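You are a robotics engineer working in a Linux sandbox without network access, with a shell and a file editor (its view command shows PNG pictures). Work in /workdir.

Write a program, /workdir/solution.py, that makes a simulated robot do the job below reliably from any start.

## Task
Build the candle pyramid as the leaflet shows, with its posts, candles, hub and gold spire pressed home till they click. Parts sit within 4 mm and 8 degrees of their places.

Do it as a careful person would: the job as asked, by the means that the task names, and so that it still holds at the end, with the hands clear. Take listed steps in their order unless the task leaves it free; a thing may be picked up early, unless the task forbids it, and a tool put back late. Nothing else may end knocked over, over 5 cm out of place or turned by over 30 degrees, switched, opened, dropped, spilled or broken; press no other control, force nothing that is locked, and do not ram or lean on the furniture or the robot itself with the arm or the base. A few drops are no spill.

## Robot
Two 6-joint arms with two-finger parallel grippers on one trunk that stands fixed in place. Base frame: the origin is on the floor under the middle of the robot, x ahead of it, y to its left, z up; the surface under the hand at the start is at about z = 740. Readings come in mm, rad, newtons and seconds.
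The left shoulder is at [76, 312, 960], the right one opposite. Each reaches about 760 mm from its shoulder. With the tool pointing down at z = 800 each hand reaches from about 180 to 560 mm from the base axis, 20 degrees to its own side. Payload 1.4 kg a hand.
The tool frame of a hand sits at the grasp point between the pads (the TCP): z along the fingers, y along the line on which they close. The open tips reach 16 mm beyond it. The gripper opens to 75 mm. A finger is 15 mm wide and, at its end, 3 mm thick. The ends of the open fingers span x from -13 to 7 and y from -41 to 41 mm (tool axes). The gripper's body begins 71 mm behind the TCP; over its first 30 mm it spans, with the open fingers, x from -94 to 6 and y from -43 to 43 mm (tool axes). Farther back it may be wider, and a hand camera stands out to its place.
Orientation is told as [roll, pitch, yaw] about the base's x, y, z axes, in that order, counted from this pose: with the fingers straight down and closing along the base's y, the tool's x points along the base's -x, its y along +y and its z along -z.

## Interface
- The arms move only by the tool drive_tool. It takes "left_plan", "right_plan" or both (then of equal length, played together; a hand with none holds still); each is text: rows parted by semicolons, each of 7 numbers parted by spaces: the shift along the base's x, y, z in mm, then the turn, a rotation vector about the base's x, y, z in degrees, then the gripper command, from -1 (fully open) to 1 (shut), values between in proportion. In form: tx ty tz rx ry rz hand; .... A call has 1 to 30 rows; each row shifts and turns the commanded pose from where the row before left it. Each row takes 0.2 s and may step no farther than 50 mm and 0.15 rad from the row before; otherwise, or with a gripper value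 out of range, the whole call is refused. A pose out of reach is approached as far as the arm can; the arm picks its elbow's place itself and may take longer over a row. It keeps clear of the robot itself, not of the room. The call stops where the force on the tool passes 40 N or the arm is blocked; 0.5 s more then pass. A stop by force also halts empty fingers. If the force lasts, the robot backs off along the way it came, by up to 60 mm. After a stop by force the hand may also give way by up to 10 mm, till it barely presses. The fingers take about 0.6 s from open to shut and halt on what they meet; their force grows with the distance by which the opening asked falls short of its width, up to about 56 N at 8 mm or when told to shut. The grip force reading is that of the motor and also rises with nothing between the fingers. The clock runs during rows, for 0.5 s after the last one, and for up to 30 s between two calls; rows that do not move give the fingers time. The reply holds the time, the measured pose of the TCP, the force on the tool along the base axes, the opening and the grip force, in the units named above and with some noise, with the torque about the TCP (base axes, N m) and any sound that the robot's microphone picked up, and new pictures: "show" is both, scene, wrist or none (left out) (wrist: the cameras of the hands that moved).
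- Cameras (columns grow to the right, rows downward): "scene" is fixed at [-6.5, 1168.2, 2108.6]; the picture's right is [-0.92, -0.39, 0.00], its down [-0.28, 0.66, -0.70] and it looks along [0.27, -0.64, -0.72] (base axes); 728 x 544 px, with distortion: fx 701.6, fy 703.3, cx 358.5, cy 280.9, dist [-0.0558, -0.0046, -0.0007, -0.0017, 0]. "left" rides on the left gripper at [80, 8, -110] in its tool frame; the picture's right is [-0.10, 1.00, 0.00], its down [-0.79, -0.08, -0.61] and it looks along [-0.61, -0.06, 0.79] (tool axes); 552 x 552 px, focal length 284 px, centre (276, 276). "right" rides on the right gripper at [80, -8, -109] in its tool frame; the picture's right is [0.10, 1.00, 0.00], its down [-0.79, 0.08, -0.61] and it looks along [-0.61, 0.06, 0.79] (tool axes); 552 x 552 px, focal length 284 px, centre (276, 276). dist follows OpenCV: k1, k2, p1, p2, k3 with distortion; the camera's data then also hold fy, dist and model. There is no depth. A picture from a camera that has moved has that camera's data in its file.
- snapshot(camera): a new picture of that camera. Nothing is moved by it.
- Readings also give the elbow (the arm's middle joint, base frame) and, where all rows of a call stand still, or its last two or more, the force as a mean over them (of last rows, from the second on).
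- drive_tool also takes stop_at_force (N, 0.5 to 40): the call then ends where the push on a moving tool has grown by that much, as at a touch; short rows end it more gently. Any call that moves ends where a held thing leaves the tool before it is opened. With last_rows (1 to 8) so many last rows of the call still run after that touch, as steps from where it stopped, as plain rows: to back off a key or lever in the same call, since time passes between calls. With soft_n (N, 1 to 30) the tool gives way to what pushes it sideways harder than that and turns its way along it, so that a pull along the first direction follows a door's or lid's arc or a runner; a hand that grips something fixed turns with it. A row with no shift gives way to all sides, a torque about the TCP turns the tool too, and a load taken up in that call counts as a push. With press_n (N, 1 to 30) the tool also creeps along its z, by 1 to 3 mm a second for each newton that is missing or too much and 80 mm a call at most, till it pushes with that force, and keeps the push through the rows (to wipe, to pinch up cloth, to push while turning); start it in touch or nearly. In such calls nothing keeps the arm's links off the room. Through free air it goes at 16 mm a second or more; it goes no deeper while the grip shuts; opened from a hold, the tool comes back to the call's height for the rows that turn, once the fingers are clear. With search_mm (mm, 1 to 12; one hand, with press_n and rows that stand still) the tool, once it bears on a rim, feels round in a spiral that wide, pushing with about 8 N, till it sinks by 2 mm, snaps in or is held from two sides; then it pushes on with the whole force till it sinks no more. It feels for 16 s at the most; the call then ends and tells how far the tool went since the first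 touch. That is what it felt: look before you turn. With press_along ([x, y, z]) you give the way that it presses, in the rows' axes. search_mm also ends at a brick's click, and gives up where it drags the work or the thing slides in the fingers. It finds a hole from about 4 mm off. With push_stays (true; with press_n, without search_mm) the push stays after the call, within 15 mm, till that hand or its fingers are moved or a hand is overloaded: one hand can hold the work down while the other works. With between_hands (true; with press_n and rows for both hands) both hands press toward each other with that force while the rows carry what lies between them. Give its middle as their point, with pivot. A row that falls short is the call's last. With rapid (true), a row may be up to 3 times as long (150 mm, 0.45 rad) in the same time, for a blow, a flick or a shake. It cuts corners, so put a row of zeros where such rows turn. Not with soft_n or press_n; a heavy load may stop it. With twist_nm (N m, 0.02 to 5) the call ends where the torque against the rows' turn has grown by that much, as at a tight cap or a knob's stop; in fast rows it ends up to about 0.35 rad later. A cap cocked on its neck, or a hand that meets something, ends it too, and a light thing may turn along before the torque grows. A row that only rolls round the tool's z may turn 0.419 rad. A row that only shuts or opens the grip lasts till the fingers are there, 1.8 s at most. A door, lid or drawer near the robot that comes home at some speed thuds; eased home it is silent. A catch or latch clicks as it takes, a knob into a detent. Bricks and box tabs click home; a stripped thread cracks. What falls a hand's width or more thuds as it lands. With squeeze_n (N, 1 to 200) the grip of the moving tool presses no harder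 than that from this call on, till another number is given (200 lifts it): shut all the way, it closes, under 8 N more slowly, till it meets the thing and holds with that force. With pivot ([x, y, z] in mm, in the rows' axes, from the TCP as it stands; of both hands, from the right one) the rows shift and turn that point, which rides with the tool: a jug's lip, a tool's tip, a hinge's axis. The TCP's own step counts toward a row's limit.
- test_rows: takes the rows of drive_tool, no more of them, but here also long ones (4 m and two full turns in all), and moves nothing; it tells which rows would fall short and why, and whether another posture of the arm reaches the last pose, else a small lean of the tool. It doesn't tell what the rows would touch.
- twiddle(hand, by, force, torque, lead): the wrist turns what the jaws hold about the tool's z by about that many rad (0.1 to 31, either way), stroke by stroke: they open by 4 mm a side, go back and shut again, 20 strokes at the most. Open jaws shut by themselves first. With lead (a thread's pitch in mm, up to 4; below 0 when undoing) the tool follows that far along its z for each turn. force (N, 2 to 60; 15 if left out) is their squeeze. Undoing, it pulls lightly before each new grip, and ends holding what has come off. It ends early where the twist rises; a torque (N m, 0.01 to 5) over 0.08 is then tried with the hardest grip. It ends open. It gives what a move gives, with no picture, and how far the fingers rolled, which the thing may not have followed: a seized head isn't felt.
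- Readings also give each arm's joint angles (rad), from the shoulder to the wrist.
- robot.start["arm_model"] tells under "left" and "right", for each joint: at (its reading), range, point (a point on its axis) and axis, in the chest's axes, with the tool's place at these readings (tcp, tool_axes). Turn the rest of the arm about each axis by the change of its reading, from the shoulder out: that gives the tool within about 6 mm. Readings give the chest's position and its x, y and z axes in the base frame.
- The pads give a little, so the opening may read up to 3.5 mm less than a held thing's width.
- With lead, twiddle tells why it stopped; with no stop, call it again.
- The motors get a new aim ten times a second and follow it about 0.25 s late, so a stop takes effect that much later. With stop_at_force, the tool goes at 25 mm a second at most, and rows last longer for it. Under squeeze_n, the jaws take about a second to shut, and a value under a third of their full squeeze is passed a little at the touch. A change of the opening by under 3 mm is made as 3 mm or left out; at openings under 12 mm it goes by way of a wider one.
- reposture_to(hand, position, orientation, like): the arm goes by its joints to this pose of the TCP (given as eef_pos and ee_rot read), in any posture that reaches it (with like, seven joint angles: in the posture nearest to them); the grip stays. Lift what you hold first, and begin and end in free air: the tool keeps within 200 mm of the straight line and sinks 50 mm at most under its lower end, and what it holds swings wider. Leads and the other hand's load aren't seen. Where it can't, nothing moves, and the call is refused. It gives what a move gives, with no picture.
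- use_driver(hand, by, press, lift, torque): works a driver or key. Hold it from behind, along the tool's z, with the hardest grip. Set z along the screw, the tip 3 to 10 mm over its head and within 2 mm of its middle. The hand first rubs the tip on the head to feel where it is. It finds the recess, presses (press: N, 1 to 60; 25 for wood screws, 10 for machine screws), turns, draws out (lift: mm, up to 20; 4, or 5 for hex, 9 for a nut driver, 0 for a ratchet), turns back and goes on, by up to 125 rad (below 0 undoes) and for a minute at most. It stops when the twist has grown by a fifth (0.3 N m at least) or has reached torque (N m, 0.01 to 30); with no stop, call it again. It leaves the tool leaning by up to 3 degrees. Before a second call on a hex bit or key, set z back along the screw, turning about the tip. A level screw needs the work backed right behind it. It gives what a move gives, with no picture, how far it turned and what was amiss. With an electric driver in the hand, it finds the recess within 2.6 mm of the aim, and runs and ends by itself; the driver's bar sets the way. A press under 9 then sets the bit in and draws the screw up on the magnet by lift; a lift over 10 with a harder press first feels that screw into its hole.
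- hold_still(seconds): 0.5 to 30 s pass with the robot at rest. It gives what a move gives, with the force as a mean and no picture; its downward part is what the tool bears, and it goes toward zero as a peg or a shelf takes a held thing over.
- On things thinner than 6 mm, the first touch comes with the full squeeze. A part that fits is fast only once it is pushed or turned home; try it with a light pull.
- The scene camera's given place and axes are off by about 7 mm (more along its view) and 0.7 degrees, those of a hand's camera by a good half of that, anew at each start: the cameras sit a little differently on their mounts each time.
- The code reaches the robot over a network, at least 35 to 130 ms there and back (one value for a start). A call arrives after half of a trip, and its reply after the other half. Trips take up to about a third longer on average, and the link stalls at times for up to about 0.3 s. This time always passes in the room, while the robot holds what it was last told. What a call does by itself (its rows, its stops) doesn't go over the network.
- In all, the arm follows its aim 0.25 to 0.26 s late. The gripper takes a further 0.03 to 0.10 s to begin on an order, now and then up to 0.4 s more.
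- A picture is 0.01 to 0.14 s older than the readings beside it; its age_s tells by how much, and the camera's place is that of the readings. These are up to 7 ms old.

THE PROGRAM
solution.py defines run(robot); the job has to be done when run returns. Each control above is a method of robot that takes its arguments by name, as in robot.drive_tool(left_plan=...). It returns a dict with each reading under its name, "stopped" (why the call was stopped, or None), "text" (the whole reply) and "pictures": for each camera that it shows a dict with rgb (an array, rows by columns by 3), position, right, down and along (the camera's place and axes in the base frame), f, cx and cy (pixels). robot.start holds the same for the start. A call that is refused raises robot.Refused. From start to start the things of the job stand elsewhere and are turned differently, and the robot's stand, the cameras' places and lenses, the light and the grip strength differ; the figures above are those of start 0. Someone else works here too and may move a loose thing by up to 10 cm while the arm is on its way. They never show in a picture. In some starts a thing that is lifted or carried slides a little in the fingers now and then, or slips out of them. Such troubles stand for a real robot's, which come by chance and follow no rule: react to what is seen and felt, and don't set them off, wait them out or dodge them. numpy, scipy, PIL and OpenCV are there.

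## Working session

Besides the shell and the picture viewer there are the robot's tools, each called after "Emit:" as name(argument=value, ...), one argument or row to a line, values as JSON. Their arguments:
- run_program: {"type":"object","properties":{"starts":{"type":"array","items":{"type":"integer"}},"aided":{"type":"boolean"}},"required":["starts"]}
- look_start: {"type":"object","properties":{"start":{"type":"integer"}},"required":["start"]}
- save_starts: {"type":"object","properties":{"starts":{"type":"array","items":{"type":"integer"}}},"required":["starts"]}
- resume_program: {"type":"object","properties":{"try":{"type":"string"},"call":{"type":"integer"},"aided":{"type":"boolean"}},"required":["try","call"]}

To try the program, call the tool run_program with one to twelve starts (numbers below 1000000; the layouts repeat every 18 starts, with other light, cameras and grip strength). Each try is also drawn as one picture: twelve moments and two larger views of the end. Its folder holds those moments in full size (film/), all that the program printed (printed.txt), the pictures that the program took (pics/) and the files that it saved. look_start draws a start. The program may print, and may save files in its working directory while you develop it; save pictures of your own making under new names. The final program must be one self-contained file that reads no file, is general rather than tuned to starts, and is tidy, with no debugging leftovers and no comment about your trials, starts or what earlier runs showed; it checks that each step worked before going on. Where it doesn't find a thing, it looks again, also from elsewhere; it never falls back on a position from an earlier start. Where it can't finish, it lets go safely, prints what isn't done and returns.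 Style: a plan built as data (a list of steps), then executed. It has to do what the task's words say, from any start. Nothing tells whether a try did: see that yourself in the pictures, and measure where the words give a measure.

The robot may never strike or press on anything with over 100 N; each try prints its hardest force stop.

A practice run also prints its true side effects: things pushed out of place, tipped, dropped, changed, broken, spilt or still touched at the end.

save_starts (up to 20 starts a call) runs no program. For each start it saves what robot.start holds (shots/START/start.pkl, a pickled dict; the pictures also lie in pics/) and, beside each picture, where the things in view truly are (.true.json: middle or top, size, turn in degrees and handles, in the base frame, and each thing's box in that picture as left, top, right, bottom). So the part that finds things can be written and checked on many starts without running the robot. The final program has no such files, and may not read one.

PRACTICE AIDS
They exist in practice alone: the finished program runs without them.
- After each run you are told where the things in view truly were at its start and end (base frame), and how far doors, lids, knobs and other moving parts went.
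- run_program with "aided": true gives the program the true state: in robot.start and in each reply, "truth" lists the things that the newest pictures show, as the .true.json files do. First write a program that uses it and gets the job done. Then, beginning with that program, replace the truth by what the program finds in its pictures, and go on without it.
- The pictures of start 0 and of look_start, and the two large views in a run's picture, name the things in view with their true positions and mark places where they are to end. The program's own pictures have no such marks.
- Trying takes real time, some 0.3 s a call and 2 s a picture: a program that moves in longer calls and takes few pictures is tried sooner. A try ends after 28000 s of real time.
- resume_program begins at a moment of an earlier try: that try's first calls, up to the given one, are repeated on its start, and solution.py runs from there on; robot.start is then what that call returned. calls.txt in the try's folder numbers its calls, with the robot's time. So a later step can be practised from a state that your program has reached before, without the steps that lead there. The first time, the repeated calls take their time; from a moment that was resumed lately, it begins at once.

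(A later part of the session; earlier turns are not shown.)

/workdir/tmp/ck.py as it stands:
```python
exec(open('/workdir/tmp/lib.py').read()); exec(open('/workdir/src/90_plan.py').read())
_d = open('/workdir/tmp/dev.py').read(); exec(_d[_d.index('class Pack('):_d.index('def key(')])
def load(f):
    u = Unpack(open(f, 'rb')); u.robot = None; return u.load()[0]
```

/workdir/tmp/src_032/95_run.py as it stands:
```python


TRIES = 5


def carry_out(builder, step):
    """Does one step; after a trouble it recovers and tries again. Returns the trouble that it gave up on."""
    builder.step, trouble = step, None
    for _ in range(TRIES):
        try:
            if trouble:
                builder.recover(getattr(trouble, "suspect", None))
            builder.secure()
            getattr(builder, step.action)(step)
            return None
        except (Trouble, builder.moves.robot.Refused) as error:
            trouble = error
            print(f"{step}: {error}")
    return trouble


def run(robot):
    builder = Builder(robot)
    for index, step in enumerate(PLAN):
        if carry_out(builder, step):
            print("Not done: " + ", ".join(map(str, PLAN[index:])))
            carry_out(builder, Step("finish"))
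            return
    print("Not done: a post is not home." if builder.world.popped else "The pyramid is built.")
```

```bash
cd /workdir; cat runs/042_start544/printed.txt | head -40; sed -n 244,296p runs/042_start544/calls.txt | cut -c1-200; cat src/80_build.py
```

```text
fit the fir: the fir has been moved
fit the candle: the candle has been moved
fit the candle: the candle has been moved
fit the candle: the candle has been moved
fit the candle: the candle has been moved
fit the candle: the candle does not show where it should
fit the candle: the candle has been moved
fit the candle: the fingers missed the candle
fit the candle: the right arm finds no clear way
Not done: fit the candle, fit the candle, fit the candle, fit the crown plate, fit the hub, fit the vane, fit the vane, fit the vane, fit the vane, fit the vane, fit the vane, fit the spire, replace the vane rack, align the turntable, finish
244 504.5 s drive_tool
245 504.7 s snapshot
246 510.2 s drive_tool
247 516.5 s drive_tool
248 516.6 s snapshot
249 519.5 s drive_tool
250 521.4 s drive_tool
251 528.4 s drive_tool
252 531.5 s drive_tool
253 531.6 s snapshot
254 532.9 s drive_tool
255 534.7 s drive_tool
256 540.6 s drive_tool
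257 546.4 s drive_tool
258 546.5 s snapshot
259 550.2 s drive_tool
260 552.0 s drive_tool
261 559.9 s drive_tool
262 563.0 s drive_tool
263 563.1 s snapshot
264 567.3 s drive_tool
265 569.1 s drive_tool
266 575.1 s drive_tool
267 581.6 s drive_tool
268 581.7 s snapshot
269 582.9 s drive_tool
270 584.9 s drive_tool
271 589.2 s drive_tool
272 590.9 s drive_tool
273 591.0 s snapshot
274 596.0 s drive_tool
275 601.6 s drive_tool
276 601.8 s snapshot
277 605.3 s drive_tool
278 607.1 s drive_tool
279 614.8 s drive_tool
280 617.9 s drive_tool
281 618.0 s snapshot
282 620.1 s drive_tool
283 620.2 s snapshot
284 623.3 s drive_tool
285 624.5 s drive_tool
286 625.5 s drive_tool
287 626.5 s drive_tool
288 627.6 s drive_tool
289 629.4 s drive_tool
290 632.1 s drive_tool
291 632.2 s snapshot
292 639.2 s drive_tool
293 640.9 s drive_tool
294 642.4 s drive_tool


# ---------------------------------------------------------------- building

PICK_MARGINS = (7.0, 5.5, 4.0)              # of each open finger from the part, as its neighbours allow
PLACE_MARGIN, STRADDLE_MARGIN = 3.0, 4.0
RELEASE = 2 * PLACE_MARGIN + 1.5            # by how much the fingers open to let go
SAG = 4.5                                   # by how much the arm at least gives under the weight of the vane rack
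INLAND = 50.0                               # how far from the table's rim a part is set down, at the least
ROOMY = 352.0                               # from this x on, the robot's own front does not hinder a grip on a vane

# Views of the table: the point looked at, the distance, the elevation and the turn from the arm's own direction.
SURVEY = [((470, -330), 400, 50, 0), ((500, -120), 430, 44, -12), ((460, -30), 370, 58, 14),
          ((470, 330), 400, 50, 0), ((350, 210), 330, 66, 8), ((500, 120), 430, 44, 12), ((460, 30), 370, 58, -14)]
SEARCH = [((x, side * y), 340, elevation, side * aside) for elevation, aside in ((62, 15), (50, -22))
          for x in (350, 470, 590) for y in (60, 240, 430) for side in (1, -1)]


def viewpoint(arm, target, distance, elevation, side=0.0):
    """The tool pose from which the camera sees a point, well below the fingertips; a flatter one if that is out of reach."""
    azimuth = bearing(target[:2] - arm.foot) + side * DEG
    eye = target - distance * turn(UP * azimuth) @ turn((0, elevation * DEG, 0))[:, 0]
    tool = tool_at(eye, (elevation - 72) * DEG, azimuth) @ pose(-arm.camera.local[:3, 3])
    if elevation > 35 and arm.slack(arm.angles_for(tool)) < 0.02:
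        return viewpoint(arm, target, distance, elevation - 4, side)
    return tool


def resting(part):
    """The poses in which a part can be left on the table for a moment."""
    yaws = heading(part.pose()) + np.array([0] if part.kind.headings > 3 else [0, 40, -40]) * DEG
    return [at(0, 0, 0, yaw) for yaw in yaws] + (lying(part.kind)[::3] if lies(part.pose()) else [])


def as_held(arm):
    """The pose of a held part that is lowered, just as it is, till it or a fingertip is at the table."""
    T, (fingers, _) = arm.load.pose(), gripper_points(OPENING)
    lowest = min(carry(T, arm.load.solid.skin)[:, 2].min(), carry(arm.pose(), fingers)[:, 2].min() - 2)
    return pose(UP * (T[2, 3] - lowest), T[:3, :3])


def cheapest(plans):
    return min(plans, key=lambda plan: plan[0])


class Builder:
    def __init__(self, robot):
        self.world = World(robot.start)
        self.sight, self.moves = Sight(robot, self.world), Moves(robot, self.world)
        self.arms = list(self.world.arms.values())
        self.base, self.rotor = self.world.all(BASE)[0], self.world.all(TURNTABLE)[0]
        self.rack, self.shoved = self.world.all(VANE_RACK)[0], 0.0
        self.active, self.watcher = self.arms[0], None      # the arm that works, and one that is out to watch it
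        self.step = self.kept = None                        # the step under way, and a part held through its last trouble

    def begin(self, step):
        self.step, self.kept = step, None
        for arm in self.arms:
            arm.failed = []

    # ------------------------------------------------------------ finding

    def home(self, arm):
        return tool_at((285, np.sign(arm.foot[1]) * 330, 1000), -15 * DEG)

    def nearer(self, point):
        return min(self.arms, key=lambda arm: np.linalg.norm(arm.foot - point[:2]))

    def use(self, arm):
        """Parks the other arm, if that one is still out."""
        other = self.world.arms[OTHER_HAND[arm.name]]
        if other in (self.active, self.watcher):
            self.moves.travel(other, self.home(other))
        self.active, self.watcher = arm, None

    def stand_by(self, target):
        """Brings the idle hand to where its camera sees a point from the side, clear of the hand that comes down there."""
        arm, cloud = self.world.arms[OTHER_HAND[self.active.name]], np.vstack(gripper_points(OPENING))
        descent = cKDTree(np.vstack([carry(self.active.pose(), cloud) - UP * way for way in (0, 25, 50)]))
        for distance, side in ((290, 0), (290, 12), (330, 12), (330, 0), (370, 12), (370, 0), (410, 0)):
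            tool = viewpoint(arm, target, distance, 20, -side * np.sign(arm.foot[1]))
            if arm.slack(arm.angles_for(tool)) > 0.05 and descent.query(carry(tool, cloud))[0].min() > 38:
                with suppress(Trouble):
                    self.watcher = arm
                    return self.moves.travel(arm, tool)

    def look(self, arm, part, *needed):
        if self.watcher:
            self.sight.watch(self.watcher, part)
        self.sight.look(arm, part, *needed)

    def missing(self):
        return [body for body in self.world.kit if body.parent is None and not body.found]

    def look_over(self, target, distance, elevation, side):
        """Looks at a point with the nearer hand, or with one that holds a part, and seeks there what is missing."""
        arm = next((arm for arm in self.arms if arm.load), self.nearer(target))
        self.use(arm)
        self.moves.travel(arm, viewpoint(arm, np.r_[target, TABLE][:3], distance, elevation, side))
        view = self.sight.look(arm)
        for body in self.missing():
            self.seek(view, body)
        self.sight.map_table(view)

    def seek(self, view, body):
        """A part that has slipped or been knocked may also be caught over its seat, or lie on its side."""
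        step, kind, sight = self.step, body.kind, self.sight
        rack, seat = body.stock
        if rack and sight.confirm(view, body, rack, [rack.pose() @ seat]):
            return
        if step.kind is kind and step.host:
            host = self.world.all(step.host)[0]
            spins = np.arange(-60, 60, 15) * DEG if kind is CROWN else [0]
            guesses = [step.seat] + [step.seat @ at(0, 0, rim, spin) for rim in kind.rims for spin in spins]
            if sight.confirm(view, body, host, [host.pose() @ T for T in guesses]):
                return
        rests = (standing(kind) if kind.stands else []) + (fallen(kind) if kind.rolls and step.action == "fit" else [])
        if rests:
            sight.locate(view, body, rests)

    def calibrate(self, step):
        """Learns how the cameras sit, and brings both hands to their waiting places."""
        for arm in self.arms:
            self.sight.calibrate(arm)
            self.moves.glide(arm, [arm.angles_for(self.home(arm))])

    def survey(self, step):
        """Looks over the table with both hands."""
        for view in SURVEY:
            self.look_over(*view)
        self.search()

    def search(self):
        """Looks for what is missing from more and more places, beginning where it was last."""
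        for body in self.missing():
            last = body.pose()[:2, 3]
            for view in sorted(SEARCH, key=lambda view: np.linalg.norm(view[0] - last) - 6 * view[2]):
                if not body.found:
                    with suppress(Trouble):
                        self.look_over(*view)
            if not body.found:
                raise Trouble(f"the {body.kind.name} is not to be seen")

    # ------------------------------------------------------------ choosing

    def obstacles(self, part):
        return Obstacles(placed(body for body in self.world.parts if body is not part))

    def carry_plan(self, part, start, goal, bound=np.inf):
        """The cheapest (cost, arm, grip) that takes a part from one pose to another."""
        obstacles, kind, best = self.obstacles(part), part.kind, (np.inf, None, None)
        for arm in self.arms:
            pick, place = Access(arm, kind, start, obstacles, PICK_MARGINS[-1]), Access(arm, kind, goal, obstacles, PLACE_MARGIN)
            cost, grip = best_grip(pick, place, kind.period, min(bound, best[0]))
            best = cheapest([best, (cost, arm, grip)])
        return best

    def place_plan(self, arm, goal):
        """The cost of holding the part, as it lies in the fingers, at the goal, and its best turn there."""
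        part, kind = arm.load, arm.load.kind
        spins = np.arange(0, 2 * np.pi - 0.01, kind.period or 5 * DEG)
        choices = np.array([[at(0, 0, 0, spin) @ inverse(part.local) for spin in spins]]), np.zeros(1)
        cost, grip = Access(arm, kind, goal, self.obstacles(part), PLACE_MARGIN, choices).best()
        return cost, grip @ part.local

    def parts_plan(self, parts, goal, bound=np.inf):
        """The cheapest (cost, arm, grip, part) that brings one of the parts to a pose."""
        best = (np.inf, None, None, None)
        for part in parts:
            best = cheapest([best, (*self.carry_plan(part, part.pose(), goal, min(bound, best[0])), part)])
        return best

    def best_rotor_turn(self, parts, host, seat):
        """The turn of the rotor after which a seat on it is easiest to fill: in line with the arm and the axis.

        A vane's slot lies a little ahead of that line, which leaves reach for turning on to the next one.
        """
        local, axis, best = self.rotor.local, self.rotor.pose()[:2, 3], (AWKWARD + 3, 0.0)
        if parts[0].kind is VANE:
            return wrap(bearing(axis - self.nearer(self.rack.pose()[:2, 3]).foot) + 15 * DEG - heading(host.pose() @ seat))
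        for angle in sorted(np.arange(-180, 180, 12) * DEG, key=abs):
            effort = (angle != 0) * 0.5 + abs(angle) / 3
            self.rotor.local = at(0, 0, 0, angle) @ local
            goal = host.pose() @ seat
            cost, arm, _, _ = self.parts_plan(parts, goal, best[0] - effort)
            if arm:
                aslant = bearing(goal[:2, 3] - axis) - bearing(axis - arm.foot)
                best = min(best, (cost + effort + 2 * np.sin(aslant) ** 2, angle))
        self.rotor.local = local
        return best[1]

    def best_shove(self, vanes):
        """How far to push the rack away so that these vanes are easy to grip, short of touching anything else."""
        family = self.world.family(self.rack)
        others = Obstacles(placed(body for body in self.world.parts if body not in family))
        cloud = np.vstack([carry(T, solid.skin) for solid, T in placed(family)])
        wanted, way = ROOMY - min(vane.pose()[0, 3] for vane in vanes), 0
        while way < wanted and others.tree.query(cloud + self.rack.pose()[:3, 0] * (way + 3))[0].min() > 12:
            way += 3
        return way

    def stops(self, part, rests):
        """These poses of a part, moved to free spots of the table, the handiest first."""
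        reach = np.linalg.norm(carry(rests[-1], part.solid.skin)[:, :2], axis=1).max()
        spots = np.mgrid[290:620:40, -460:440:40, TABLE:TABLE + 1].reshape(3, -1).T
        room = self.obstacles(part).tree.query(spots + UP * 10)[0] - reach
        inland = cKDTree(TABLE_GRID[self.sight.bare < 0]).query(spots)[0]
        costs = np.hypot(spots[:, 0] - 350, spots[:, 1] / 2) / 100 + lack(room, 70, 25) + lack(inland, reach + 20, 30)
        return [shifted(T, spots[k]) for k in np.argsort(costs) if room[k] > 15 and inland[k] > INLAND for T in rests]

    # ------------------------------------------------------------ handling

    def shake(self, host):
        """After a touch, the host may have slid a little and the rotor may have turned."""
        self.world.loosen(host.chain()[-1], spread(0.4, 0, 0, 0.25))
        if self.rotor in host.chain():
            self.world.loosen(self.rotor, spread(0.15, 0.25, 0, 3))
            self.sight.spun = self.rotor

    def sighted(self, arm, part, grip, planned):
        """The tool's pose for a grip on a part, after a look. It has to be near the planned one."""
        self.sight.look(arm, part)
        goal = part.pose() @ grip
        if np.linalg.norm(gap_between(planned, goal) * (1, 1, 1, 60, 60, 60)) > 16:
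            raise Trouble(f"the {part.kind.name} has been moved")
        return goal

    def reach(self, arm, part, grip, opening):
        """Brings the open fingers down on both sides of a part."""
        moves, kind = self.moves, part.kind
        self.use(arm)
        arm.opening = min(opening, OPENING)
        planned = part.pose() @ grip
        moves.travel(arm, shifted(planned, UP * hover_height(kind, part.pose(), planned)))
        goal = self.sighted(arm, part, grip, planned)
        moves.line(arm, shifted(goal, UP * 40), shifted(goal, UP * 14))
        goal = self.sighted(arm, part, grip, goal)
        moves.settle(arm, shifted(goal, UP * 14), (2.8, 2.8, 8))
        moves.line(arm, goal)
        if moves.settle(arm, goal, 2.0) > 2:
            raise Trouble(f"the fingers do not get round the {kind.name}", part)

    def take(self, arm, part, grip):
        """Closes the fingers on a part."""
        obstacles, tool = self.obstacles(part), part.pose() @ grip

        def room(margin):
            fingers, _ = gripper_points(part.kind.width + 2 * margin)
            return min(margin, obstacles.clearance(carry(tool, fingers)) + 2)

        self.reach(arm, part, grip, part.kind.width + 2 * max(PICK_MARGINS, key=room))
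        self.moves.grip(arm, 0.0)
        if not -7 < arm.gap - part.kind.width < 6:
            raise Trouble(f"the fingers missed the {part.kind.name}", part)
< truncated lines 316-320 >
...se

    def pick(self, arm, part, grip):
        """Lifts a part. If the arm sags, a vane has jammed in its slot and taken the rack along."""
        parent, height = part.parent, part.kind.rims[0] + 22
        self.hold(arm, part, grip)
        low = arm.pose()
        self.moves.rise(arm, height)
        if parent is self.rack and arm.pose()[2, 3] < low[2, 3] + height - SAG:
            self.moves.line(arm, low, stride=5, free=False)
            self.let_go(arm, parent)
            raise Trouble(f"the {part.kind.name} has jammed in its rack", parent)
        self.look_at_load(arm, SLIDE)

    def look_at_load(self, arm, slide, *needed):
        if arm.gap < arm.load.kind.width - 7:
            raise Trouble(f"the {arm.load.kind.name} has slipped out")
        self.world.loosen(arm.load, spread(0.15, 0.4, 0.15 + slide), arm.load.local)
        self.look(arm, arm.load, *needed)

    def let_go(self, arm, parent):
        """The held part stays where it is, on this parent."""
        part = arm.load
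        self.moves.relax(arm)
        self.world.hand_over(part, parent, spread(0.8, 1.0))
        arm.load = None
        self.moves.grip(arm, arm.gap + RELEASE)
        self.moves.rise(arm, hover_height(part.kind, part.pose(), arm.pose()))
        self.look(arm, part)

    def set_down(self, arm, T):
        """Sets the held part on the table."""
        part = arm.load
        T = T @ self.place_plan(arm, T)[1]
        self.moves.travel(arm, shifted(T, UP * 24) @ inverse(part.local))
        with suppress(Trouble):
            self.look_at_load(arm, SLIDE)
        self.moves.swoop(arm, shifted(T, UP * 2) @ inverse(part.local), 10)
        self.moves.line(arm, shifted(arm.pose(), UP * (T[2, 3] - part.pose()[2, 3] - 2)), stride=2, free=False)
        self.let_go(arm, None)
        if not lies(T):
            self.world.put(part, None, at(*part.pose()[:2, 3], TABLE, heading(part.pose())), spread(2, 0.05, 0.05, 2))

    def relay(self, parts, goal):
        """Takes one of the parts to a place on the table from which a hand can bring it to the goal."""
        best = (2 * AWKWARD, None)
        rests = [T for T in resting(parts[0]) if parts[0].kind.stands or lies(T)]
        for rank, stop in enumerate(self.stops(parts[0], rests) if rests else []):
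            if best[0] < 3 + rank / 10:
                break
            onward = self.carry_plan(parts[0], stop, goal, min(AWKWARD, best[0] - 0.5))[0]
            if onward < np.inf:
                cost, *plan = self.parts_plan(parts, stop, best[0] - onward)
                best = cheapest([best, (cost + onward, *plan, stop)])
        if best[1]:
            _, arm, grip, part, stop = best
            self.pick(arm, part, grip)
            self.set_down(arm, stop)

    def shove(self, way):
        """Slides the vane rack along its own x, with both open fingers against one of its long sides."""
        moves, rack, side = self.moves, self.rack, np.sign(way)
        arm = self.nearer(rack.pose()[:2, 3])
        touch = tool_at((RACK_SIDES[0] - 21 if way > 0 else RACK_SIDES[1] + 7, 0, 21), 0)
        self.use(arm)
        arm.opening = OPENING
        moves.travel(arm, rack.pose() @ at(-7 * side, 0, 60) @ touch)
        self.sight.look(arm, rack)
        moves.line(arm, rack.pose() @ at(-7 * side, 0, 60) @ touch, rack.pose() @ at(-7 * side, 0, 0) @ touch)
        before, lead = rack.pose(), 0.0
        for _ in range(2):
            moves.line(arm, before @ at(way + lead, 0, 0) @ touch, stride=5, free=False)
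            made, _, lifted = (inverse(before) @ arm.pose() @ inverse(touch))[:3, 3]
            made -= 0.9 * lifted * (way > 0)    # the fingers' slanting edges ride up
            lead = np.clip(way - made, -30, 30)
        rack.local, self.shoved = before @ at(made, 0, 0), self.shoved + made
        self.world.loosen(rack, spread(3, 0, 0, 2))
        moves.line(arm, *(rack.pose() @ at(-9 * side, 0, height) @ touch for height in (3, 60)))
        self.sight.look(arm, rack)

    def misfit(self, part, host, seat):
        """By how much a part is aside from its seat, above it, and tilted. The crown plate's holes count, too."""
        gap = gap_between(alike(part.kind, host.pose() @ seat, part.pose()), part.pose())
        holes = (part.kind is CROWN) * gap[5] * HOLES[0, 0]
        return np.linalg.norm([*gap[:2], holes]), gap[2], np.linalg.norm(gap[3:5])

    def turn_rotor(self, yaw, tolerance):
        """Turns the turntable, with all that it carries, to this angle on the base."""
        for _ in range(8):
            wanted = wrap(yaw - heading(self.rotor.local))
            if abs(wanted) < tolerance:
                return
            strokes = int(abs(wanted) / (95 * DEG)) + 1
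            plans = (self.stroke_plan(wanted / count) for count in (strokes, strokes + 1, 2 * strokes + 2))
            plan = next((plan for plan in plans if plan[0] < AWKWARD), None)
            if plan is None:
                raise Trouble("no hand can turn the turntable")
            self.stroke(*plan[1:])
        raise Trouble("the turntable does not turn as it should")

    def stroke_plan(self, angle):
        """The cheapest (cost, arm, grip, handle, way to hold it, angle) that turns the rotor by this angle."""
        vanes, hubs = ([body for body in self.world.all(kind) if body.seat] for kind in (VANE, HUB))
        handles = [(vane, way) for vane in vanes for way in STRADDLES] or [(body, body.kind) for body in hubs or [self.rotor]]
        local, plans = self.rotor.local, []
        for handle, way in handles:
            ends = []
            for self.rotor.local in (local @ at(0, 0, 0, angle), local):
                obstacles = self.obstacles(handle)
                ends.append([Access(arm, way, handle.pose(), obstacles, PLACE_MARGIN + 1) for arm in self.arms])
            for arm, end, start in zip(self.arms, *ends):
                cost, grip = best_grip(start, end, 2 * np.pi)
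                plans.append((cost + 1.5 * (arm is not self.active), arm, grip, handle, way, angle))
        return cheapest(plans)

    def stroke(self, arm, grip, handle, way, angle):
        """Takes the rotor round by a handle. A vane is only straddled, so that nothing tugs at the shaft."""
        moves, rotor = self.moves, self.rotor
        touch, lag = np.sign(angle) * np.array(STRADDLES.get(way, (0, 0))) * DEG
        if way in STRADDLES:
            self.reach(arm, handle, grip, way.width + 2 * STRADDLE_MARGIN)
        else:
            self.take(arm, handle, grip)
        axis, tool = pose(rotor.pose()[:3, 3]), arm.pose()
        steps = np.linspace(0, angle + lag, int(abs(angle + lag) / (6 * DEG)) + 2)[1:]
        moves.line(arm, *(axis @ at(0, 0, 0, a) @ inverse(axis) @ tool for a in (*steps, angle + lag - touch)), free=False)
        rotor.local = rotor.local @ at(0, 0, 0, gap_between(tool, arm.pose())[5] - lag + touch)
        self.shake(rotor)
        if way not in STRADDLES:
            moves.relax(arm)
            moves.grip(arm, arm.gap + RELEASE)
        moves.rise(arm, hover_height(handle.kind, handle.pose(), arm.pose()))
        self.sight.look(arm, handle)

    def spare(self, kind):
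        """The parts of a kind that are still to be fitted; one that has fallen or is on the pyramid goes first."""
        parts = [body for body in self.world.all(kind) if not body.seat]
        return [body for body in parts if self.base in body.chain() or lies(body.pose())] or parts

    def fetch(self, step, host):
        """Picks up a part in such a way that it can be brought to the step's seat."""
        parts = self.spare(step.kind)
        if self.rotor in host.chain() and step.seat[:2, 3].any() and not lies(parts[0].pose()):
            self.aim(step)
        cost = self.parts_plan(parts, host.pose() @ step.seat)[0]
        if cost > 2.5 and parts[0].parent is self.rack and (way := self.best_shove(parts)) > 8:
            self.shove(way)
        elif cost > AWKWARD:
            self.relay(parts, host.pose() @ step.seat)
        cost, arm, grip, part = self.parts_plan(parts, host.pose() @ step.seat)
        if cost == np.inf:
            raise Trouble(f"no hand can bring the {step.kind.name} to its seat", parts[0])
        self.pick(arm, part, grip)

    def bring(self, step, host):
        """Sets the held part, or else one that is fetched, in the step's seat. Returns that part."""
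        if not self.active.load:
            self.fetch(step, host)
        arm, part = self.active, self.active.load
        cost, spin = self.place_plan(arm, host.pose() @ step.seat)
        if cost == np.inf:
            self.put_aside(arm)
            raise Trouble(f"the {part.kind.name} lay badly in the fingers")
        seating = Seating(self, arm, host, step.seat @ spin)
        seating.insert()
        seating.bottom_out()
        self.let_go(arm, host)
        return part

    def press_down(self, part, host, seat):
        """Takes hold of a part that is in its seat but not at the bottom of it, and works it down."""
        cost, arm, grip = self.carry_plan(part, part.pose(), part.pose())
        if cost == np.inf:
            raise Trouble(f"no hand can get at the {part.kind.name}")
        self.hold(arm, part, grip)
        Seating(self, arm, host, alike(part.kind, seat, inverse(host.pose()) @ part.pose())).bottom_out()
        self.let_go(arm, host)

    def press_on(self, part, spot):
        """Presses on a spot of a part with the shut fingers, till something snaps. Returns whether a hand got there."""
        world, moves, obstacles = self.world, self.moves, self.obstacles(part)
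        cost, grip, arm = cheapest((*Access(arm, SPOT, part.pose() @ spot, obstacles, 0).best(), arm) for arm in self.arms)
        if cost == np.inf:
            return False
        self.use(arm)
        arm.opening, popped = 0.0, world.popped
        moves.travel(arm, part.pose() @ spot @ at(0, 0, 20) @ grip)
        self.sight.look(arm, part)
        moves.swoop(arm, part.pose() @ spot @ at(0, 0, 3) @ grip, 10)
        moves.line(arm, shifted(arm.pose(), -UP * 5), stride=2, free=False)
        for force in PRESS[:4]:
            if world.popped == popped:
                moves.push(arm, force, LOWEST_CORNER, SPOT.slant)
        moves.relax(arm)
        moves.rise(arm, 12)
        moves.retreat(arm, 60)
        return True

    def is_home(self, part, host, seat):
        aside, height, tilt = self.misfit(part, host, seat)
        return self.world.clicked if part.kind.click else np.hypot(aside, height) < 3.2 and tilt < 15 * DEG

    def put_aside(self, arm):
        """Sets the held part back in its rack, or else on a free spot of the table."""
        rack, seat = arm.load.stock
        cost, spin = self.place_plan(arm, rack.pose() @ seat) if rack else (np.inf, None)
        if cost < AWKWARD:
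            Seating(self, arm, rack, seat @ spin).insert()
            self.let_go(arm, rack)
            return
        choices = resting(arm.load), [as_held(arm)], lying(arm.load.kind)[::3]
        stops = [T for rests in choices for T in self.stops(arm.load, rests)[:150]]
        stop = next((T for T in stops if self.place_plan(arm, T)[0] < 5), None)
        if stop is None:
            raise Trouble(f"there is no place to put the {arm.load.kind.name} down")
        self.set_down(arm, stop)

    # ------------------------------------------------------------ the steps

    def aim(self, step):
        """Turns the rotor so that the step's seat is easy to fill."""
        angle = self.best_rotor_turn(self.spare(step.kind), self.world.all(step.host)[0], step.seat)
        self.turn_rotor(heading(self.rotor.local) + angle, 11 * DEG)

    def fit(self, step):
        """Fetches a part and sets it in its seat. One that is in there already is not lifted, only pressed down."""
        world, kind = self.world, step.kind
        host, part = world.all(step.host)[0], self.spare(kind)[0]
        aside, height, tilt = self.misfit(part, host, step.seat)
        if self.active.load or aside > 6 or not -6 < height < kind.rims[-1] - 3 or tilt > 20 * DEG:
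            part = self.bring(step, host)
        elif not self.is_home(part, host, step.seat):
            self.press_down(part, host, step.seat)
        if not self.is_home(part, host, step.seat):
            raise Trouble(f"the {kind.name} is not home", part)
        part.seat, seat = step, host.pose() @ step.seat
        spin = wrap(heading(inverse(seat) @ part.pose()), kind.period or 1e-6)
        world.put(part, host, seat @ at(0, 0, 0, spin), spread(0.15, 0.1, 0.3, 2) if kind.click else spread(0.4, 0.7, 0.4, 2))

    def replace(self, step):
        """Draws the vane rack back to where it stood."""
        if self.shoved > 15:
            self.shove(-self.shoved)

    def align(self, step):
        self.turn_rotor(heading(step.seat), 3.5 * DEG)

    def finish(self, step):
        """Leaves the hands empty and clear of the work."""
        self.moves.retreat(self.active, 30)
        self.use(self.active)
        if self.active.load:
            self.put_aside(self.active)
        self.moves.travel(self.active, self.home(self.active))

    def secure(self):
        """If a post has been levered out of its fit, presses on the crown plate over one post after the other."""
        world, crown, firm = self.world, self.world.all(CROWN)[0], 0
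        for spot in OVER_POSTS:
            if (popped := world.popped) and crown.seat and not self.active.load:
                firm += self.press_on(crown, spot) and world.popped <= popped
        if firm == len(OVER_POSTS):
            world.popped = 0

    def recover(self, suspect):
        """Gets the hand clear, takes another look at the suspect, and finds what has been lost.

        A part that is still in the hand after two troubles is put aside, to be gripped anew.
        """
        arm = self.active
        arm.failed.append(arm.bound_for)
        self.moves.relax(arm)
        if arm.load and arm.gap < arm.load.kind.width - 7:
            suspect, arm.load = arm.load, None
            self.world.lose(suspect)
        if not arm.load and arm.opening == 0:
            self.moves.grip(arm, max(arm.gap + 8, 30))
        self.moves.retreat(arm, 50)
        if suspect and suspect is not arm.load:
            place = suspect.pose()[:3, 3].clip((300, -480, TABLE), (620, 420, TABLE + 120))
            self.shake(suspect)
            if suspect.parent is None and suspect.kind.rolls:
                self.world.lose(suspect)
            self.look_over(place, 340, 55, 0)
            for body in suspect.chain()[::-1]:
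                share, count = merit(self.sight.quality, [body])
                if not body.seat and share < SURE and (body is suspect or count >= 40):
                    self.world.lose(body)
                    break
        self.search()
        self.kept = None if arm.load is self.kept else arm.load
        if arm.load and not self.kept:
            self.put_aside(arm)
```

```bash
cd /workdir; cat src/60_sight.py
```

```text
# ---------------------------------------------------------------- seeing

class Trouble(Exception):
    """Something went wrong that a new look, above all at the suspect, and another try may mend."""

    def __init__(self, text, suspect=None):
        super().__init__(text)
        self.suspect = suspect


SEEN, SURE, FOUND = 0.3, 0.45, 0.56     # shares of a model's edges that the picture bears out
CLEAR_LEAD = 4.5                        # edge points
UPSIDE_DOWN = 0.6                       # how much a match counts that turns a part's telling face away
PINCH = np.array([0.0, 0.0, 10.0])      # the point of the tool about which a held part may swing
SWINGS = [pose(PINCH, turn((0, angle * DEG, 0))) @ pose(-PINCH) for angle in (0, 12, -12, 24, -24, 36, -36, 48, -48)]
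SLIDES = (8, 16, 24, 32, 40)            # by how much it may slide down
TABLE_GRID = np.mgrid[200:740:10, -580:580:10, TABLE:TABLE + 1].reshape(3, -1).T
LEVELS = [(0, 100, np.inf), (BASE_TOP, 42, 112), (WASHER_TOP + DISC_TOP, 0, 52)]    # height, and from where to where off the axis


def standing(kind):
    """The poses in which a thing may stand on the table at the origin."""
    yaws = np.arange(-45, 46, 9) if kind in RACKS else np.arange(0, max(kind.period / DEG, 1), 12)
    return [at(0, 0, 0, yaw * DEG) for yaw in (yaws if kind not in (HUB, TURNTABLE) else [0])]


def lying(kind, tilts=range(80, 110)):
    """The poses in which a round thing may lie on its side, tilted by the steadiest of these degrees."""
    skin = kind.solid.skin
    R = min((turn((0, tilt * DEG, 0)) for tilt in tilts), key=lambda R: np.mean(skin @ R[2]) - np.min(skin @ R[2]))
    rest = pose((-np.mean(skin @ R[0]), 0, -np.min(skin @ R[2])), R)
    return [at(0, 0, 0, yaw * DEG) @ rest for yaw in range(0, 360, 12)]


def fallen(kind):
    """The poses in which a round thing may lie, lean on something or, if it is squat, be upside down."""
    return lying(kind) + lying(kind, [42])[::2] + lying(kind, [164 if kind is HUB else 64])[::2]


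def alike(kind, T, near):
    """The pose T, turned about its axis to the like one that is nearest to another pose."""
    R = T[:3, :3].T @ near[:3, :3]
    spin = np.arctan2(R[1, 0] - R[0, 1], R[0, 0] + R[1, 1])
    return T @ at(0, 0, 0, spin - (wrap(spin, kind.period) if kind.period else 0))


def merit(quality, bodies):
    """The share of these bodies' edges that matched, and how many edge points show."""
    pairs = np.array([quality[body] for body in bodies if body in quality]).reshape(-1, 2)
    return pairs[:, 0] @ pairs[:, 1] / max(pairs[:, 1].sum(), 1), pairs[:, 1].sum()


class Sight:
    """Keeps the world up to date with the hand cameras' pictures."""

    def __init__(self, robot, world):
        self.robot, self.world = robot, world
        self.quality = {}
        self.spun = None
        self.bare = np.zeros(len(TABLE_GRID))   # below 0 on the table's rim and on things that are not of the kit

    def picture(self, arm):
        reply = self.robot.snapshot(camera=arm.name)
        self.world.listen(reply)
        view = View(reply["pictures"][arm.name])
        view.arm = arm
        return view

    def calibrate(self, arm):
        """Finds from the fingers' edges how the camera sits on its mount."""
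        view = self.picture(arm)
        for _ in range(2):
            self.world.fit(view, arm.fingers)

    def refine(self, view):
        """Fits all parts to the picture, without heeding those that do not match it."""
        world = self.world
        saved = world.save()
        self.quality = world.fit(view, world.parts)
        good = [body for body, (share, _) in self.quality.items() if share > SEEN]
        if len(good) < len(self.quality):
            world.restore(saved)
            self.quality.update(world.fit(view, good))

    def observe(self, arm):
        """Takes a picture and fits all parts to it."""
        world, view = self.world, self.picture(arm)
        for body in world.parts:
            if body.parent is None:
                world.loosen(body, spread(0.1, 0, 0, 0.05))
        saved = world.save()
        self.refine(view)
        for body in world.parts:
            limit = self.spin_doubt(body)
            if limit and (local := self.best_turned(view, body, limit, CLEAR_LEAD)) is not body.local:
                world.restore(saved)
                body.local = local
                world.loosen(body, spread(0, 0, 0, 3), local)
                saved = world.save()
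                self.refine(view)
        return view

    def map_table(self, view):
        """Votes on each spot of the table that a picture shows from steeply above, well clear of the known parts."""
        pixels, depth = view.project(TABLE_GRID)
        shows = view.inside(pixels) & (depth > 20) & (unit(view.pose[:3, 3] - TABLE_GRID)[:, 2] > 0.55)
        self.world.arrange(view)
        for offset in ring(12, 6):
            shows &= view.cast(pixels + offset)[1] <= CLOTH
        column, row = pixels[shows].round().astype(int).T
        redness, yellowness, _ = colour_space(view.rgb[row, column], view.cloth).T
        self.bare[shows] += np.where(np.hypot(redness, yellowness) < 0.15, 1, -1.5)

    def spin_doubt(self, body):
        """How far off its turn may be: of a rotor that was touched, or of a body that only pegs or slots tell it by."""
        bare = body.kind is TURNTABLE and len(self.world.family(body)) == 1 or body.kind is HUB and not body.seat
        if bare and merit(self.quality, [body])[1] >= 60:
            return body.kind.period / 2
        return 45 * DEG * (body is self.spun)

    def look(self, arm, *needed):
        """Takes a picture. What is not where it was is sought in it; the needed things have to show."""
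        world, view, self.spun = self.world, self.observe(arm), None
        for body in [body for body in world.parts if not body.seat and (body.parent is None or body in needed)]:
            share, count = merit(self.quality, [body])
            if share < SURE and count >= (10 if body in needed else 40):
                self.mend(view, body)
        for body in needed:
            if merit(self.quality, world.family(body.chain()[-1]) if body.seat else [body])[0] < SEEN:
                raise Trouble(f"the {body.kind.name} does not show where it should", body)
        return view

    def watch(self, arm, part):
        """Looks from the side at a part in the other hand, whose own camera cannot tell how it leans."""
        if isinstance(part.parent, Arm):
            self.world.loosen(part, np.array([0, 0, 0, 0, 4 * DEG, 0]), pose(PINCH))
        view = self.observe(arm)
        share, count = merit(self.quality, [part])
        if share < SURE and count >= 25:
            self.mend(view, part)

    def mend(self, view, body):
        """Tries whether a body that matches poorly has slipped a little, has swung or slid in the fingers, or has been moved."""
        family, old = self.world.family(body), body.pose()
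        share, count = merit(self.quality, family)
        guesses = [old]
        if isinstance(body.parent, Arm):
            guesses = [body.parent.pose() @ swing @ body.local for swing in SWINGS] + [shifted(old, -UP * way) for way in SLIDES]
        if self.confirm(view, body, body.parent, guesses, max(FOUND, share + 0.1), 0.9 * share * count):
            return
        if body.parent is None and share < SEEN and not lies(old):
            rests = [at(0, 0, 0, heading(old) + k * 9 * DEG) for k in range(-5, 6)] if len(family) > 1 else standing(body.kind)
            self.locate(view, body, rests, within=140)

    def locate(self, view, body, rests, within=np.inf):
        """Seeks a thing that rests in one of these ways, and returns whether it was found."""
        world, old, found = self.world, body.pose(), body.found
        solids = [(member.solid, inverse(old) @ member.pose()) for member in world.family(body)]
        body.found = False
        world.arrange(view)
        view.balance()
        guesses = []
        for _, guess in candidates(view, unexplained(view), solids, rests):
            for T in self.supported(view, body, guess):
                new = all(np.linalg.norm(gap_between(T, other) * (1, 1, 1, 40, 40, 40)) > 14 for other in guesses)
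                if new and 220 < T[0, 3] < 740 and abs(T[1, 3]) < 600 and np.linalg.norm(gap_between(T, old)[:2]) < within:
                    guesses.append(T)
        body.found, count = found, 4 + len(rests) // 12
        guesses = guesses[:count] + [T for T in guesses[count:] if body.kind.rolls and not lies(T)][:1]
        return self.confirm(view, body, None, [alike(body.kind, T, old) for T in guesses])

    def supported(self, view, body, T):
        """The poses, on the line of sight to a pose on the table, at which the table, the base or the disc bears a body."""
        base = self.world.all(BASE)[0]
        if not (base.found and body.kind.rolls):
            return [T]
        middle, poses = carry(T, body.solid.skin).mean(0), []
        sight = view.pose[:3, 3] - middle
        for height, inner, outer in LEVELS:
            shift = sight * height / sight[2]
            if inner <= np.linalg.norm((middle + shift - base.pose()[:3, 3])[:2]) < outer:
                poses.append(shifted(T, shift))
        return poses

    def confirm(self, view, body, host, guesses, least_share=FOUND, least_edges=8):
        """Puts a thing at that one of some rough poses, on a host or on the table, which the picture bears out."""
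        world, family = self.world, self.world.family(body)
        saved, best = world.save(), (0, None)
        for rank, T in enumerate(guesses):
            world.put(body, host, T, spread(2.5, 4)) if host else world.put_as_seen(body, T, view)
            world.fit(view, family)
            if body.kind in (HUB, TURNTABLE) and len(family) == 1:
                body.local = self.best_turned(view, body, body.kind.period / 2)
                world.loosen(body, spread(0, 0, 0, 3), body.local)
            share, count = merit(world.fit(view, family), family)
            proof = (share - SEEN - 0.003 * rank) * np.sqrt(count) * (UPSIDE_DOWN if body.pose()[2, 2] < -0.5 else 1)
            afloat = host is None and lies(T) and not lies(body.pose())
            if share > least_share and share * count > least_edges and proof > best[0] and not afloat:
                best = proof, world.save()
            world.restore(saved)
        if best[1]:
            world.restore(best[1])
            self.refine(view)
        return bool(best[1])

    def match(self, view, bodies):
        """By about how many edge points the picture shows these bodies just where they are thought to be."""
        self.world.arrange(view)
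        total = 0.0
        for body in bodies:
            _, pixels, normals, materials = view.outline(body.solid, body.pose())
            if len(pixels):
                offsets, scores = view.edge_scores(pixels, normals, materials, 4)
                total += np.sum(pick_edges(offsets, scores, np.zeros(len(pixels)), np.full(len(pixels), 1.5))[1] - SEEN)
        return total

    def best_turned(self, view, body, limit, lead=0.0):
        """A body's local pose, turned about its axis so that its pegs, slots and load match better by this lead.

        Of a hub that has fallen over, only the slots tell which face is the top.
        """
        local, family, matches = body.local, self.world.family(body), []
        choices = [local @ at(0, 0, 0, spin) if abs(spin) > DEG else local for spin in np.arange(-limit, limit + 0.01, 5 * DEG)]
        if body.kind is HUB and lies(body.pose()):
            choices += [T @ pose(UP * HUB_TOP, turn((np.pi, 0, 0))) for T in choices]
        for body.local in choices:
            matches.append(self.match(view, family) - lead * (body.local is not local))
        body.local = local
        self.world.arrange(view)
        return choices[np.argmax(matches)]
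```

```bash
cd /workdir; cat src/70_grips.py src/90_plan.py src/95_run.py
```

```text
# ---------------------------------------------------------------- choosing grips

PITCHES = np.array([15, 22, 30, 37, 44, 50, 56, 62]) * DEG
ACROSS = np.array([(56, 0), (62, 0), (75, 0), (90, 0), (110, 0), (122, 0), (134, 0),
                   (60, 180), (75, 180), (90, 180), (120, 180)]) * DEG      # for a part that has fallen over: pitch, roll
LOWEST_CORNER, TIP = np.array([6.5, 0.0, 16.0]), np.array([1.4, 0.0, 16.0])
AWKWARD = 9.0       # the cost of a move from which on another way is sought


@cache
def grips(kind):
    """Tool poses in a part's frame, by hold and pitch and then by heading, and a cost for each."""
    tools, costs = [], []
    for rank, (forward, height) in enumerate(kind.holds):
        choices = [(tool_at((forward - 1, 0, height), -pitch) @ pose(-LOWEST_CORNER), steepness(kind, pitch))
                   for pitch in PITCHES]
        if kind.rolls:
            tip = pose(UP * max(4.5, kind.width / 6) - TIP)
            choices += [(tool_at(UP * (height + 7), -pitch) @ at(0, 0, 0, roll) @ tip, 1.5) for pitch, roll in ACROSS]
        for tool, cost in choices:
            foot = carry(inverse(tool), -UP * 10) - (80, 0, -110)
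            aslant = np.arccos(unit(foot) @ (-0.61, 0, 0.79))
            tools.append([at(0, 0, 0, np.pi * (2 * k / kind.headings + (forward < 0))) @ tool for k in range(kind.headings)])
            costs.append(kind.step * rank + cost + min(lack(-aslant, -32 * DEG, 12 * DEG), 3))
    return np.array(tools), np.array(costs)


def steepness(kind, pitch):
    """The cost of a pitch. The flatter the fingers lie, the more a push down goes sideways."""
    return 0.4 * ((pitch - 35 * DEG) / (25 * DEG)) ** 2 + (kind.click and kind.gentle) * lack(-pitch, -37 * DEG, 9 * DEG)


def lack(value, enough, scale):
    return (np.maximum(enough - value, 0) / scale) ** 2


def hover_height(kind, T, tool):
    """How far over its grip the hand has to be for the fingertips to clear the part."""
    return max(45.0, carry(T, kind.solid.skin)[:, 2].max() - tool[2, 3] + 36)


class Access:
    """The cost for an arm of each grip on a part that has the pose T. Collisions are checked on demand."""

    def __init__(self, arm, kind, T, obstacles, margin, choices=None):
        self.pose, self.obstacles, self.own = T, obstacles, Obstacles([(kind.solid, T)])
        self.grips, costs = choices or grips(kind)
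        self.fingers, self.body = gripper_points(min(kind.width + 2 * margin, OPENING))
        error = arm.effects @ arm.errors
        tools = pose(-error[:3]) @ T @ self.grips
        tools[..., :3, :3] = turn(-error[3:]) @ tools[..., :3, :3]
        angles, over = arm.solve(tools), arm.solve(pose(UP * 70) @ tools @ pose(R=turn((0, kind.lean, 0))))
        slack = np.minimum(arm.slack(angles), arm.slack(over) + 0.04)
        self.cost = costs[:, None] + 2 * lack(slack, 0.3, 0.25) + lack(slack, 0.08, 0.03)
        self.cost += 0.6 * (angles[..., 4] - np.pi / 2) ** 2 + 0.2 * angles[..., 5] ** 2
        pitch = np.arccos(-self.grips[..., 2, 2].clip(-1, 1))
        self.cost += AWKWARD * (T[2, 3] > TABLE + 50) * (pitch != pitch.clip(*kind.pitches))
        for failed in arm.failed:
            near = np.linalg.norm(tools[..., :2, 3] - failed[:2, 3], axis=-1) < 30
            self.cost += 3 * near * np.exp(((tools[..., :3, :3] * failed[:3, :3]).sum((-1, -2)) - 3) / (13 * DEG) ** 2)
        self.cost[(slack < (0 if choices else 0.06)) | (tools[..., 2, 2] > -0.2)] = np.inf
        self.checked = np.zeros(self.cost.shape, bool)

    def check(self, index):
        if self.checked[index]:
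            return
        self.checked[index] = True
        tool = self.pose @ self.grips[index]
        fingers, body = carry(tool, self.fingers), carry(tool, self.body)
        near = self.obstacles.clearance(np.vstack([fingers + UP * lift for lift in (0, 8, 20, 38)]), 8)
        others = (self.obstacles.clearance(body + UP * lift) for lift in (0, 25, 50))
        far = near > 0.8 and min(self.own.clearance(body) + 4, *others)
        self.cost[index] += np.inf if far < 7 else lack(near, 7, 5) + 2 * lack(far, 22, 14)

    def best(self):
        while True:
            index = np.unravel_index(self.cost.argmin(), self.cost.shape)
            if self.checked[index] or self.cost[index] == np.inf:
                return self.cost[index], self.grips[index]
            self.check(index)


def best_grip(pick, place, period, bound=np.inf):
    """The cost of the cheapest grip that suits both ends, and that grip. From the bound on, a cost counts as endless."""
    rows, headings = pick.cost.shape
    stride = max(1, round(headings * period / (2 * np.pi)))
    while True:
        alike = place.cost.reshape(rows, -1, stride)
        total = pick.cost + np.tile(alike.min(1), headings // stride)
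        row, side = np.unravel_index(total.argmin(), total.shape)
        other = alike[row, :, side % stride].argmin() * stride + side % stride
        if total.min() >= bound:
            return np.inf, None
        if pick.checked[row, side] and place.checked[row, other]:
            return total.min(), pick.grips[row, side]
        place.check((row, other))
        if place.cost[row, other] < np.inf:
            pick.check((row, side))


# ---------------------------------------------------------------- the plan

class Step:
    """An action of the builder. To fit is to set a part of some kind in a seat on its host."""

    def __init__(self, action, kind=None, host=None, seat=np.eye(4)):
        self.action, self.kind, self.host, self.seat = action, kind, host, seat

    def __str__(self):
        return f"{self.action} the {self.kind.name}" if self.kind else self.action


HUB_SEAT = at(0, 0, SHAFT_TOP, 30 * DEG)
VANE_SEATS = [at(0, 0, HUB_TOP, k * 60 * DEG) @ at(SLOT, 0, 0) @ IN_SLOT for k in (1, 2, 3, 4, 5, 0)]
PLAN = [
    Step("calibrate"),
    Step("survey"),
    Step("fit", TURNTABLE, BASE, at(0, 0, WASHER_TOP, -40 * DEG)),
    Step("fit", TOADSTOOL, TURNTABLE, at(*PEGS[1], DISC_TOP)),
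    *(Step("fit", FIR, TURNTABLE, at(*PEGS[k], DISC_TOP)) for k in (0, 2)),
    Step("aim", VANE, TURNTABLE, HUB_SEAT @ VANE_SEATS[0]),
    *(Step("fit", POST, BASE, at(*HOLES[k], BASE_TOP)) for k in (2, 0, 1)),
    *(Step("fit", CANDLE, BASE, at(*CUPS[k], 21.6)) for k in (2, 0, 1)),
    Step("fit", CROWN, BASE, at(0, 0, BASE_TOP + POST_TOP)),
    Step("fit", HUB, TURNTABLE, HUB_SEAT),
    *(Step("fit", VANE, HUB, seat) for seat in VANE_SEATS),
    Step("fit", SPIRE, HUB, at(0, 0, HUB_TOP)),
    Step("replace", VANE_RACK),
    Step("align", TURNTABLE),
    Step("finish"),
]


TRIES = 8


def carry_out(builder, step):
    """Does one step; after a trouble it recovers and tries again. Returns the trouble that it gave up on."""
    trouble = None
    builder.begin(step)
    for _ in range(TRIES):
        try:
            if trouble:
                builder.recover(getattr(trouble, "suspect", None))
            builder.secure()
            getattr(builder, step.action)(step)
            return None
        except (Trouble, builder.moves.robot.Refused) as error:
            trouble = error
            print(f"{step}: {error}")
    return trouble


def run(robot):
    builder = Builder(robot)
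    for index, step in enumerate(PLAN):
        if carry_out(builder, step):
            print("Not done: " + ", ".join(map(str, PLAN[index:])))
            carry_out(builder, Step("finish"))
            return
    print("Not done: a post is not home." if builder.world.popped else "The pyramid is built.")
```

```bash
cd /workdir; ls runs/042_start544 | head; ls runs/042_start544/pics | tail -30; cat tmp/rep.py | head -60; cat mk.sh; ls tmp | head -100
```

```text
calls.txt
film
film.png
pics
printed.txt
solution.py
265_left.json
265_left.png
267_left.json
267_left.png
269_left.json
269_left.png
271_left.json
271_left.png
280_left.json
280_left.png
283_right.json
283_right.png
289_left.json
289_left.png
294_right.json
294_right.png
300_left.json
300_left.png
305_right.json
305_right.png
311_left.json
311_left.png
314_right.json
314_right.png
319_left.json
319_left.png
321_left.json
321_left.png
330_left.json
330_left.png
# rebuilds a world and a view from a run's picture dump: replay(run, call)
exec(open('/workdir/tmp/ck.py').read())
_cache = {}
def replay(run, call):
    d = f'/workdir/runs/{run}'
    if run not in _cache: _cache[run] = sorted(glob.glob(d + '/ck_*.pkl'), key=os.path.getmtime)[0]
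    b = load(_cache[run]); w = b.world
    rgb, name, cam, tool, gap, parts, _ = pickle.load(open(f'{d}/p{call:04d}.pkl', 'rb'))
    arm = w.arms[name]; arm.read = tool; arm.errors[:] = 0; arm.angles = arm.solve(tool); arm.effects = arm.error_effects(arm.angles)
    arm.camera.local = inverse(tool) @ cam; arm.gap = gap
    for s, f in zip((1, -1), arm.fingers): f.local = at(0, s * gap / 2, 0)
    w.covariance[:] = 0; w.covariance[arm.states.start:arm.states.start + 6, arm.states.start:arm.states.start + 6] = np.diag(DRIFT ** 2)
    left = list(w.kit)
    for body in left: body.found = False; body.parent = None
    for n, T, q, held in parts:
        body = next(x for x in left if x.kind.name == n); left.remove(body)
        w.put(body, arm if held else None, T, spread(0.4, 1) if held else spread(0.3, 0.2))
        if held: arm.load = body
    v = View(dict(rgb=rgb, f=283.8, cx=276, cy=276, position=cam[:3, 3], right=cam[:3, 0], down=cam[:3, 1], along=cam[:3, 2])); v.arm = arm
    w.arrange(v); v.balance()
    return b, w, arm, v
def looks(run, pattern):
    return [int(l.split()[0]) for l in open(f'/workdir/runs/{run}/out.txt') if all(p in l for p in pattern.split(','))]
#!/bin/bash
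# mk.sh N [extra] : development build that does N steps
cd /workdir; cat src/*.py tmp/dev.py > solution.py; echo "STEPS = ${1:-99}" >> solution.py; echo "$2" >> solution.py; python -m py_compile solution.py; rm -rf __pycache__
005_start1
005_start11
005_start15
005_start2
005_start6
005_start8
006_start6
006_start8
P.json
a.jpg
a.png
a0.png
a6.png
an1.py
b.png
base.py
bund.py
bundle.pkl
c.png
cams.pkl
ck.py
coldata.pkl
cre.py
d1.txt
d2.txt
dev.py
dry.py
dump.py
e1.py
e2.py
e3.py
e31.py
e32.py
e33.py
e34.py
e4.py
e5.py
e6.py
e7.py
exp1.py
exp2.py
feet.py
final_check.py
geom.py
hubtest.py
kin.py
lay.py
lg.sh
lib.py
loc.py
low.py
m.jpg
m0.png
m1.png
m1.py
m2.png
m2.py
map_036_start424.pkl
map_038_start439.pkl
map_038_start440.pkl
map_038_start441.pkl
map_038_start445.pkl
map_038_start446.pkl
map_040_start503.pkl
map_040_start504.pkl
map_040_start505.pkl
map_040_start506.pkl
map_040_start507.pkl
map_040_start508.pkl
map_040_start509.pkl
map_040_start510.pkl
map_040_start515.pkl
map_040_start516.pkl
map_040_start519.pkl
map_040_start520.pkl
mg.py
mock.py
mock2.py
mont.py
o.jpg
o0.txt
o1
o1.txt
o147.jpg
o149.jpg
o151.jpg
o154.jpg
o2.txt
off.py
old_gather.py
pushes.pkl
rep.py
side.py
sm.py
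solid.py
src_026
src_030
src_032
sub.py
sv.py
```

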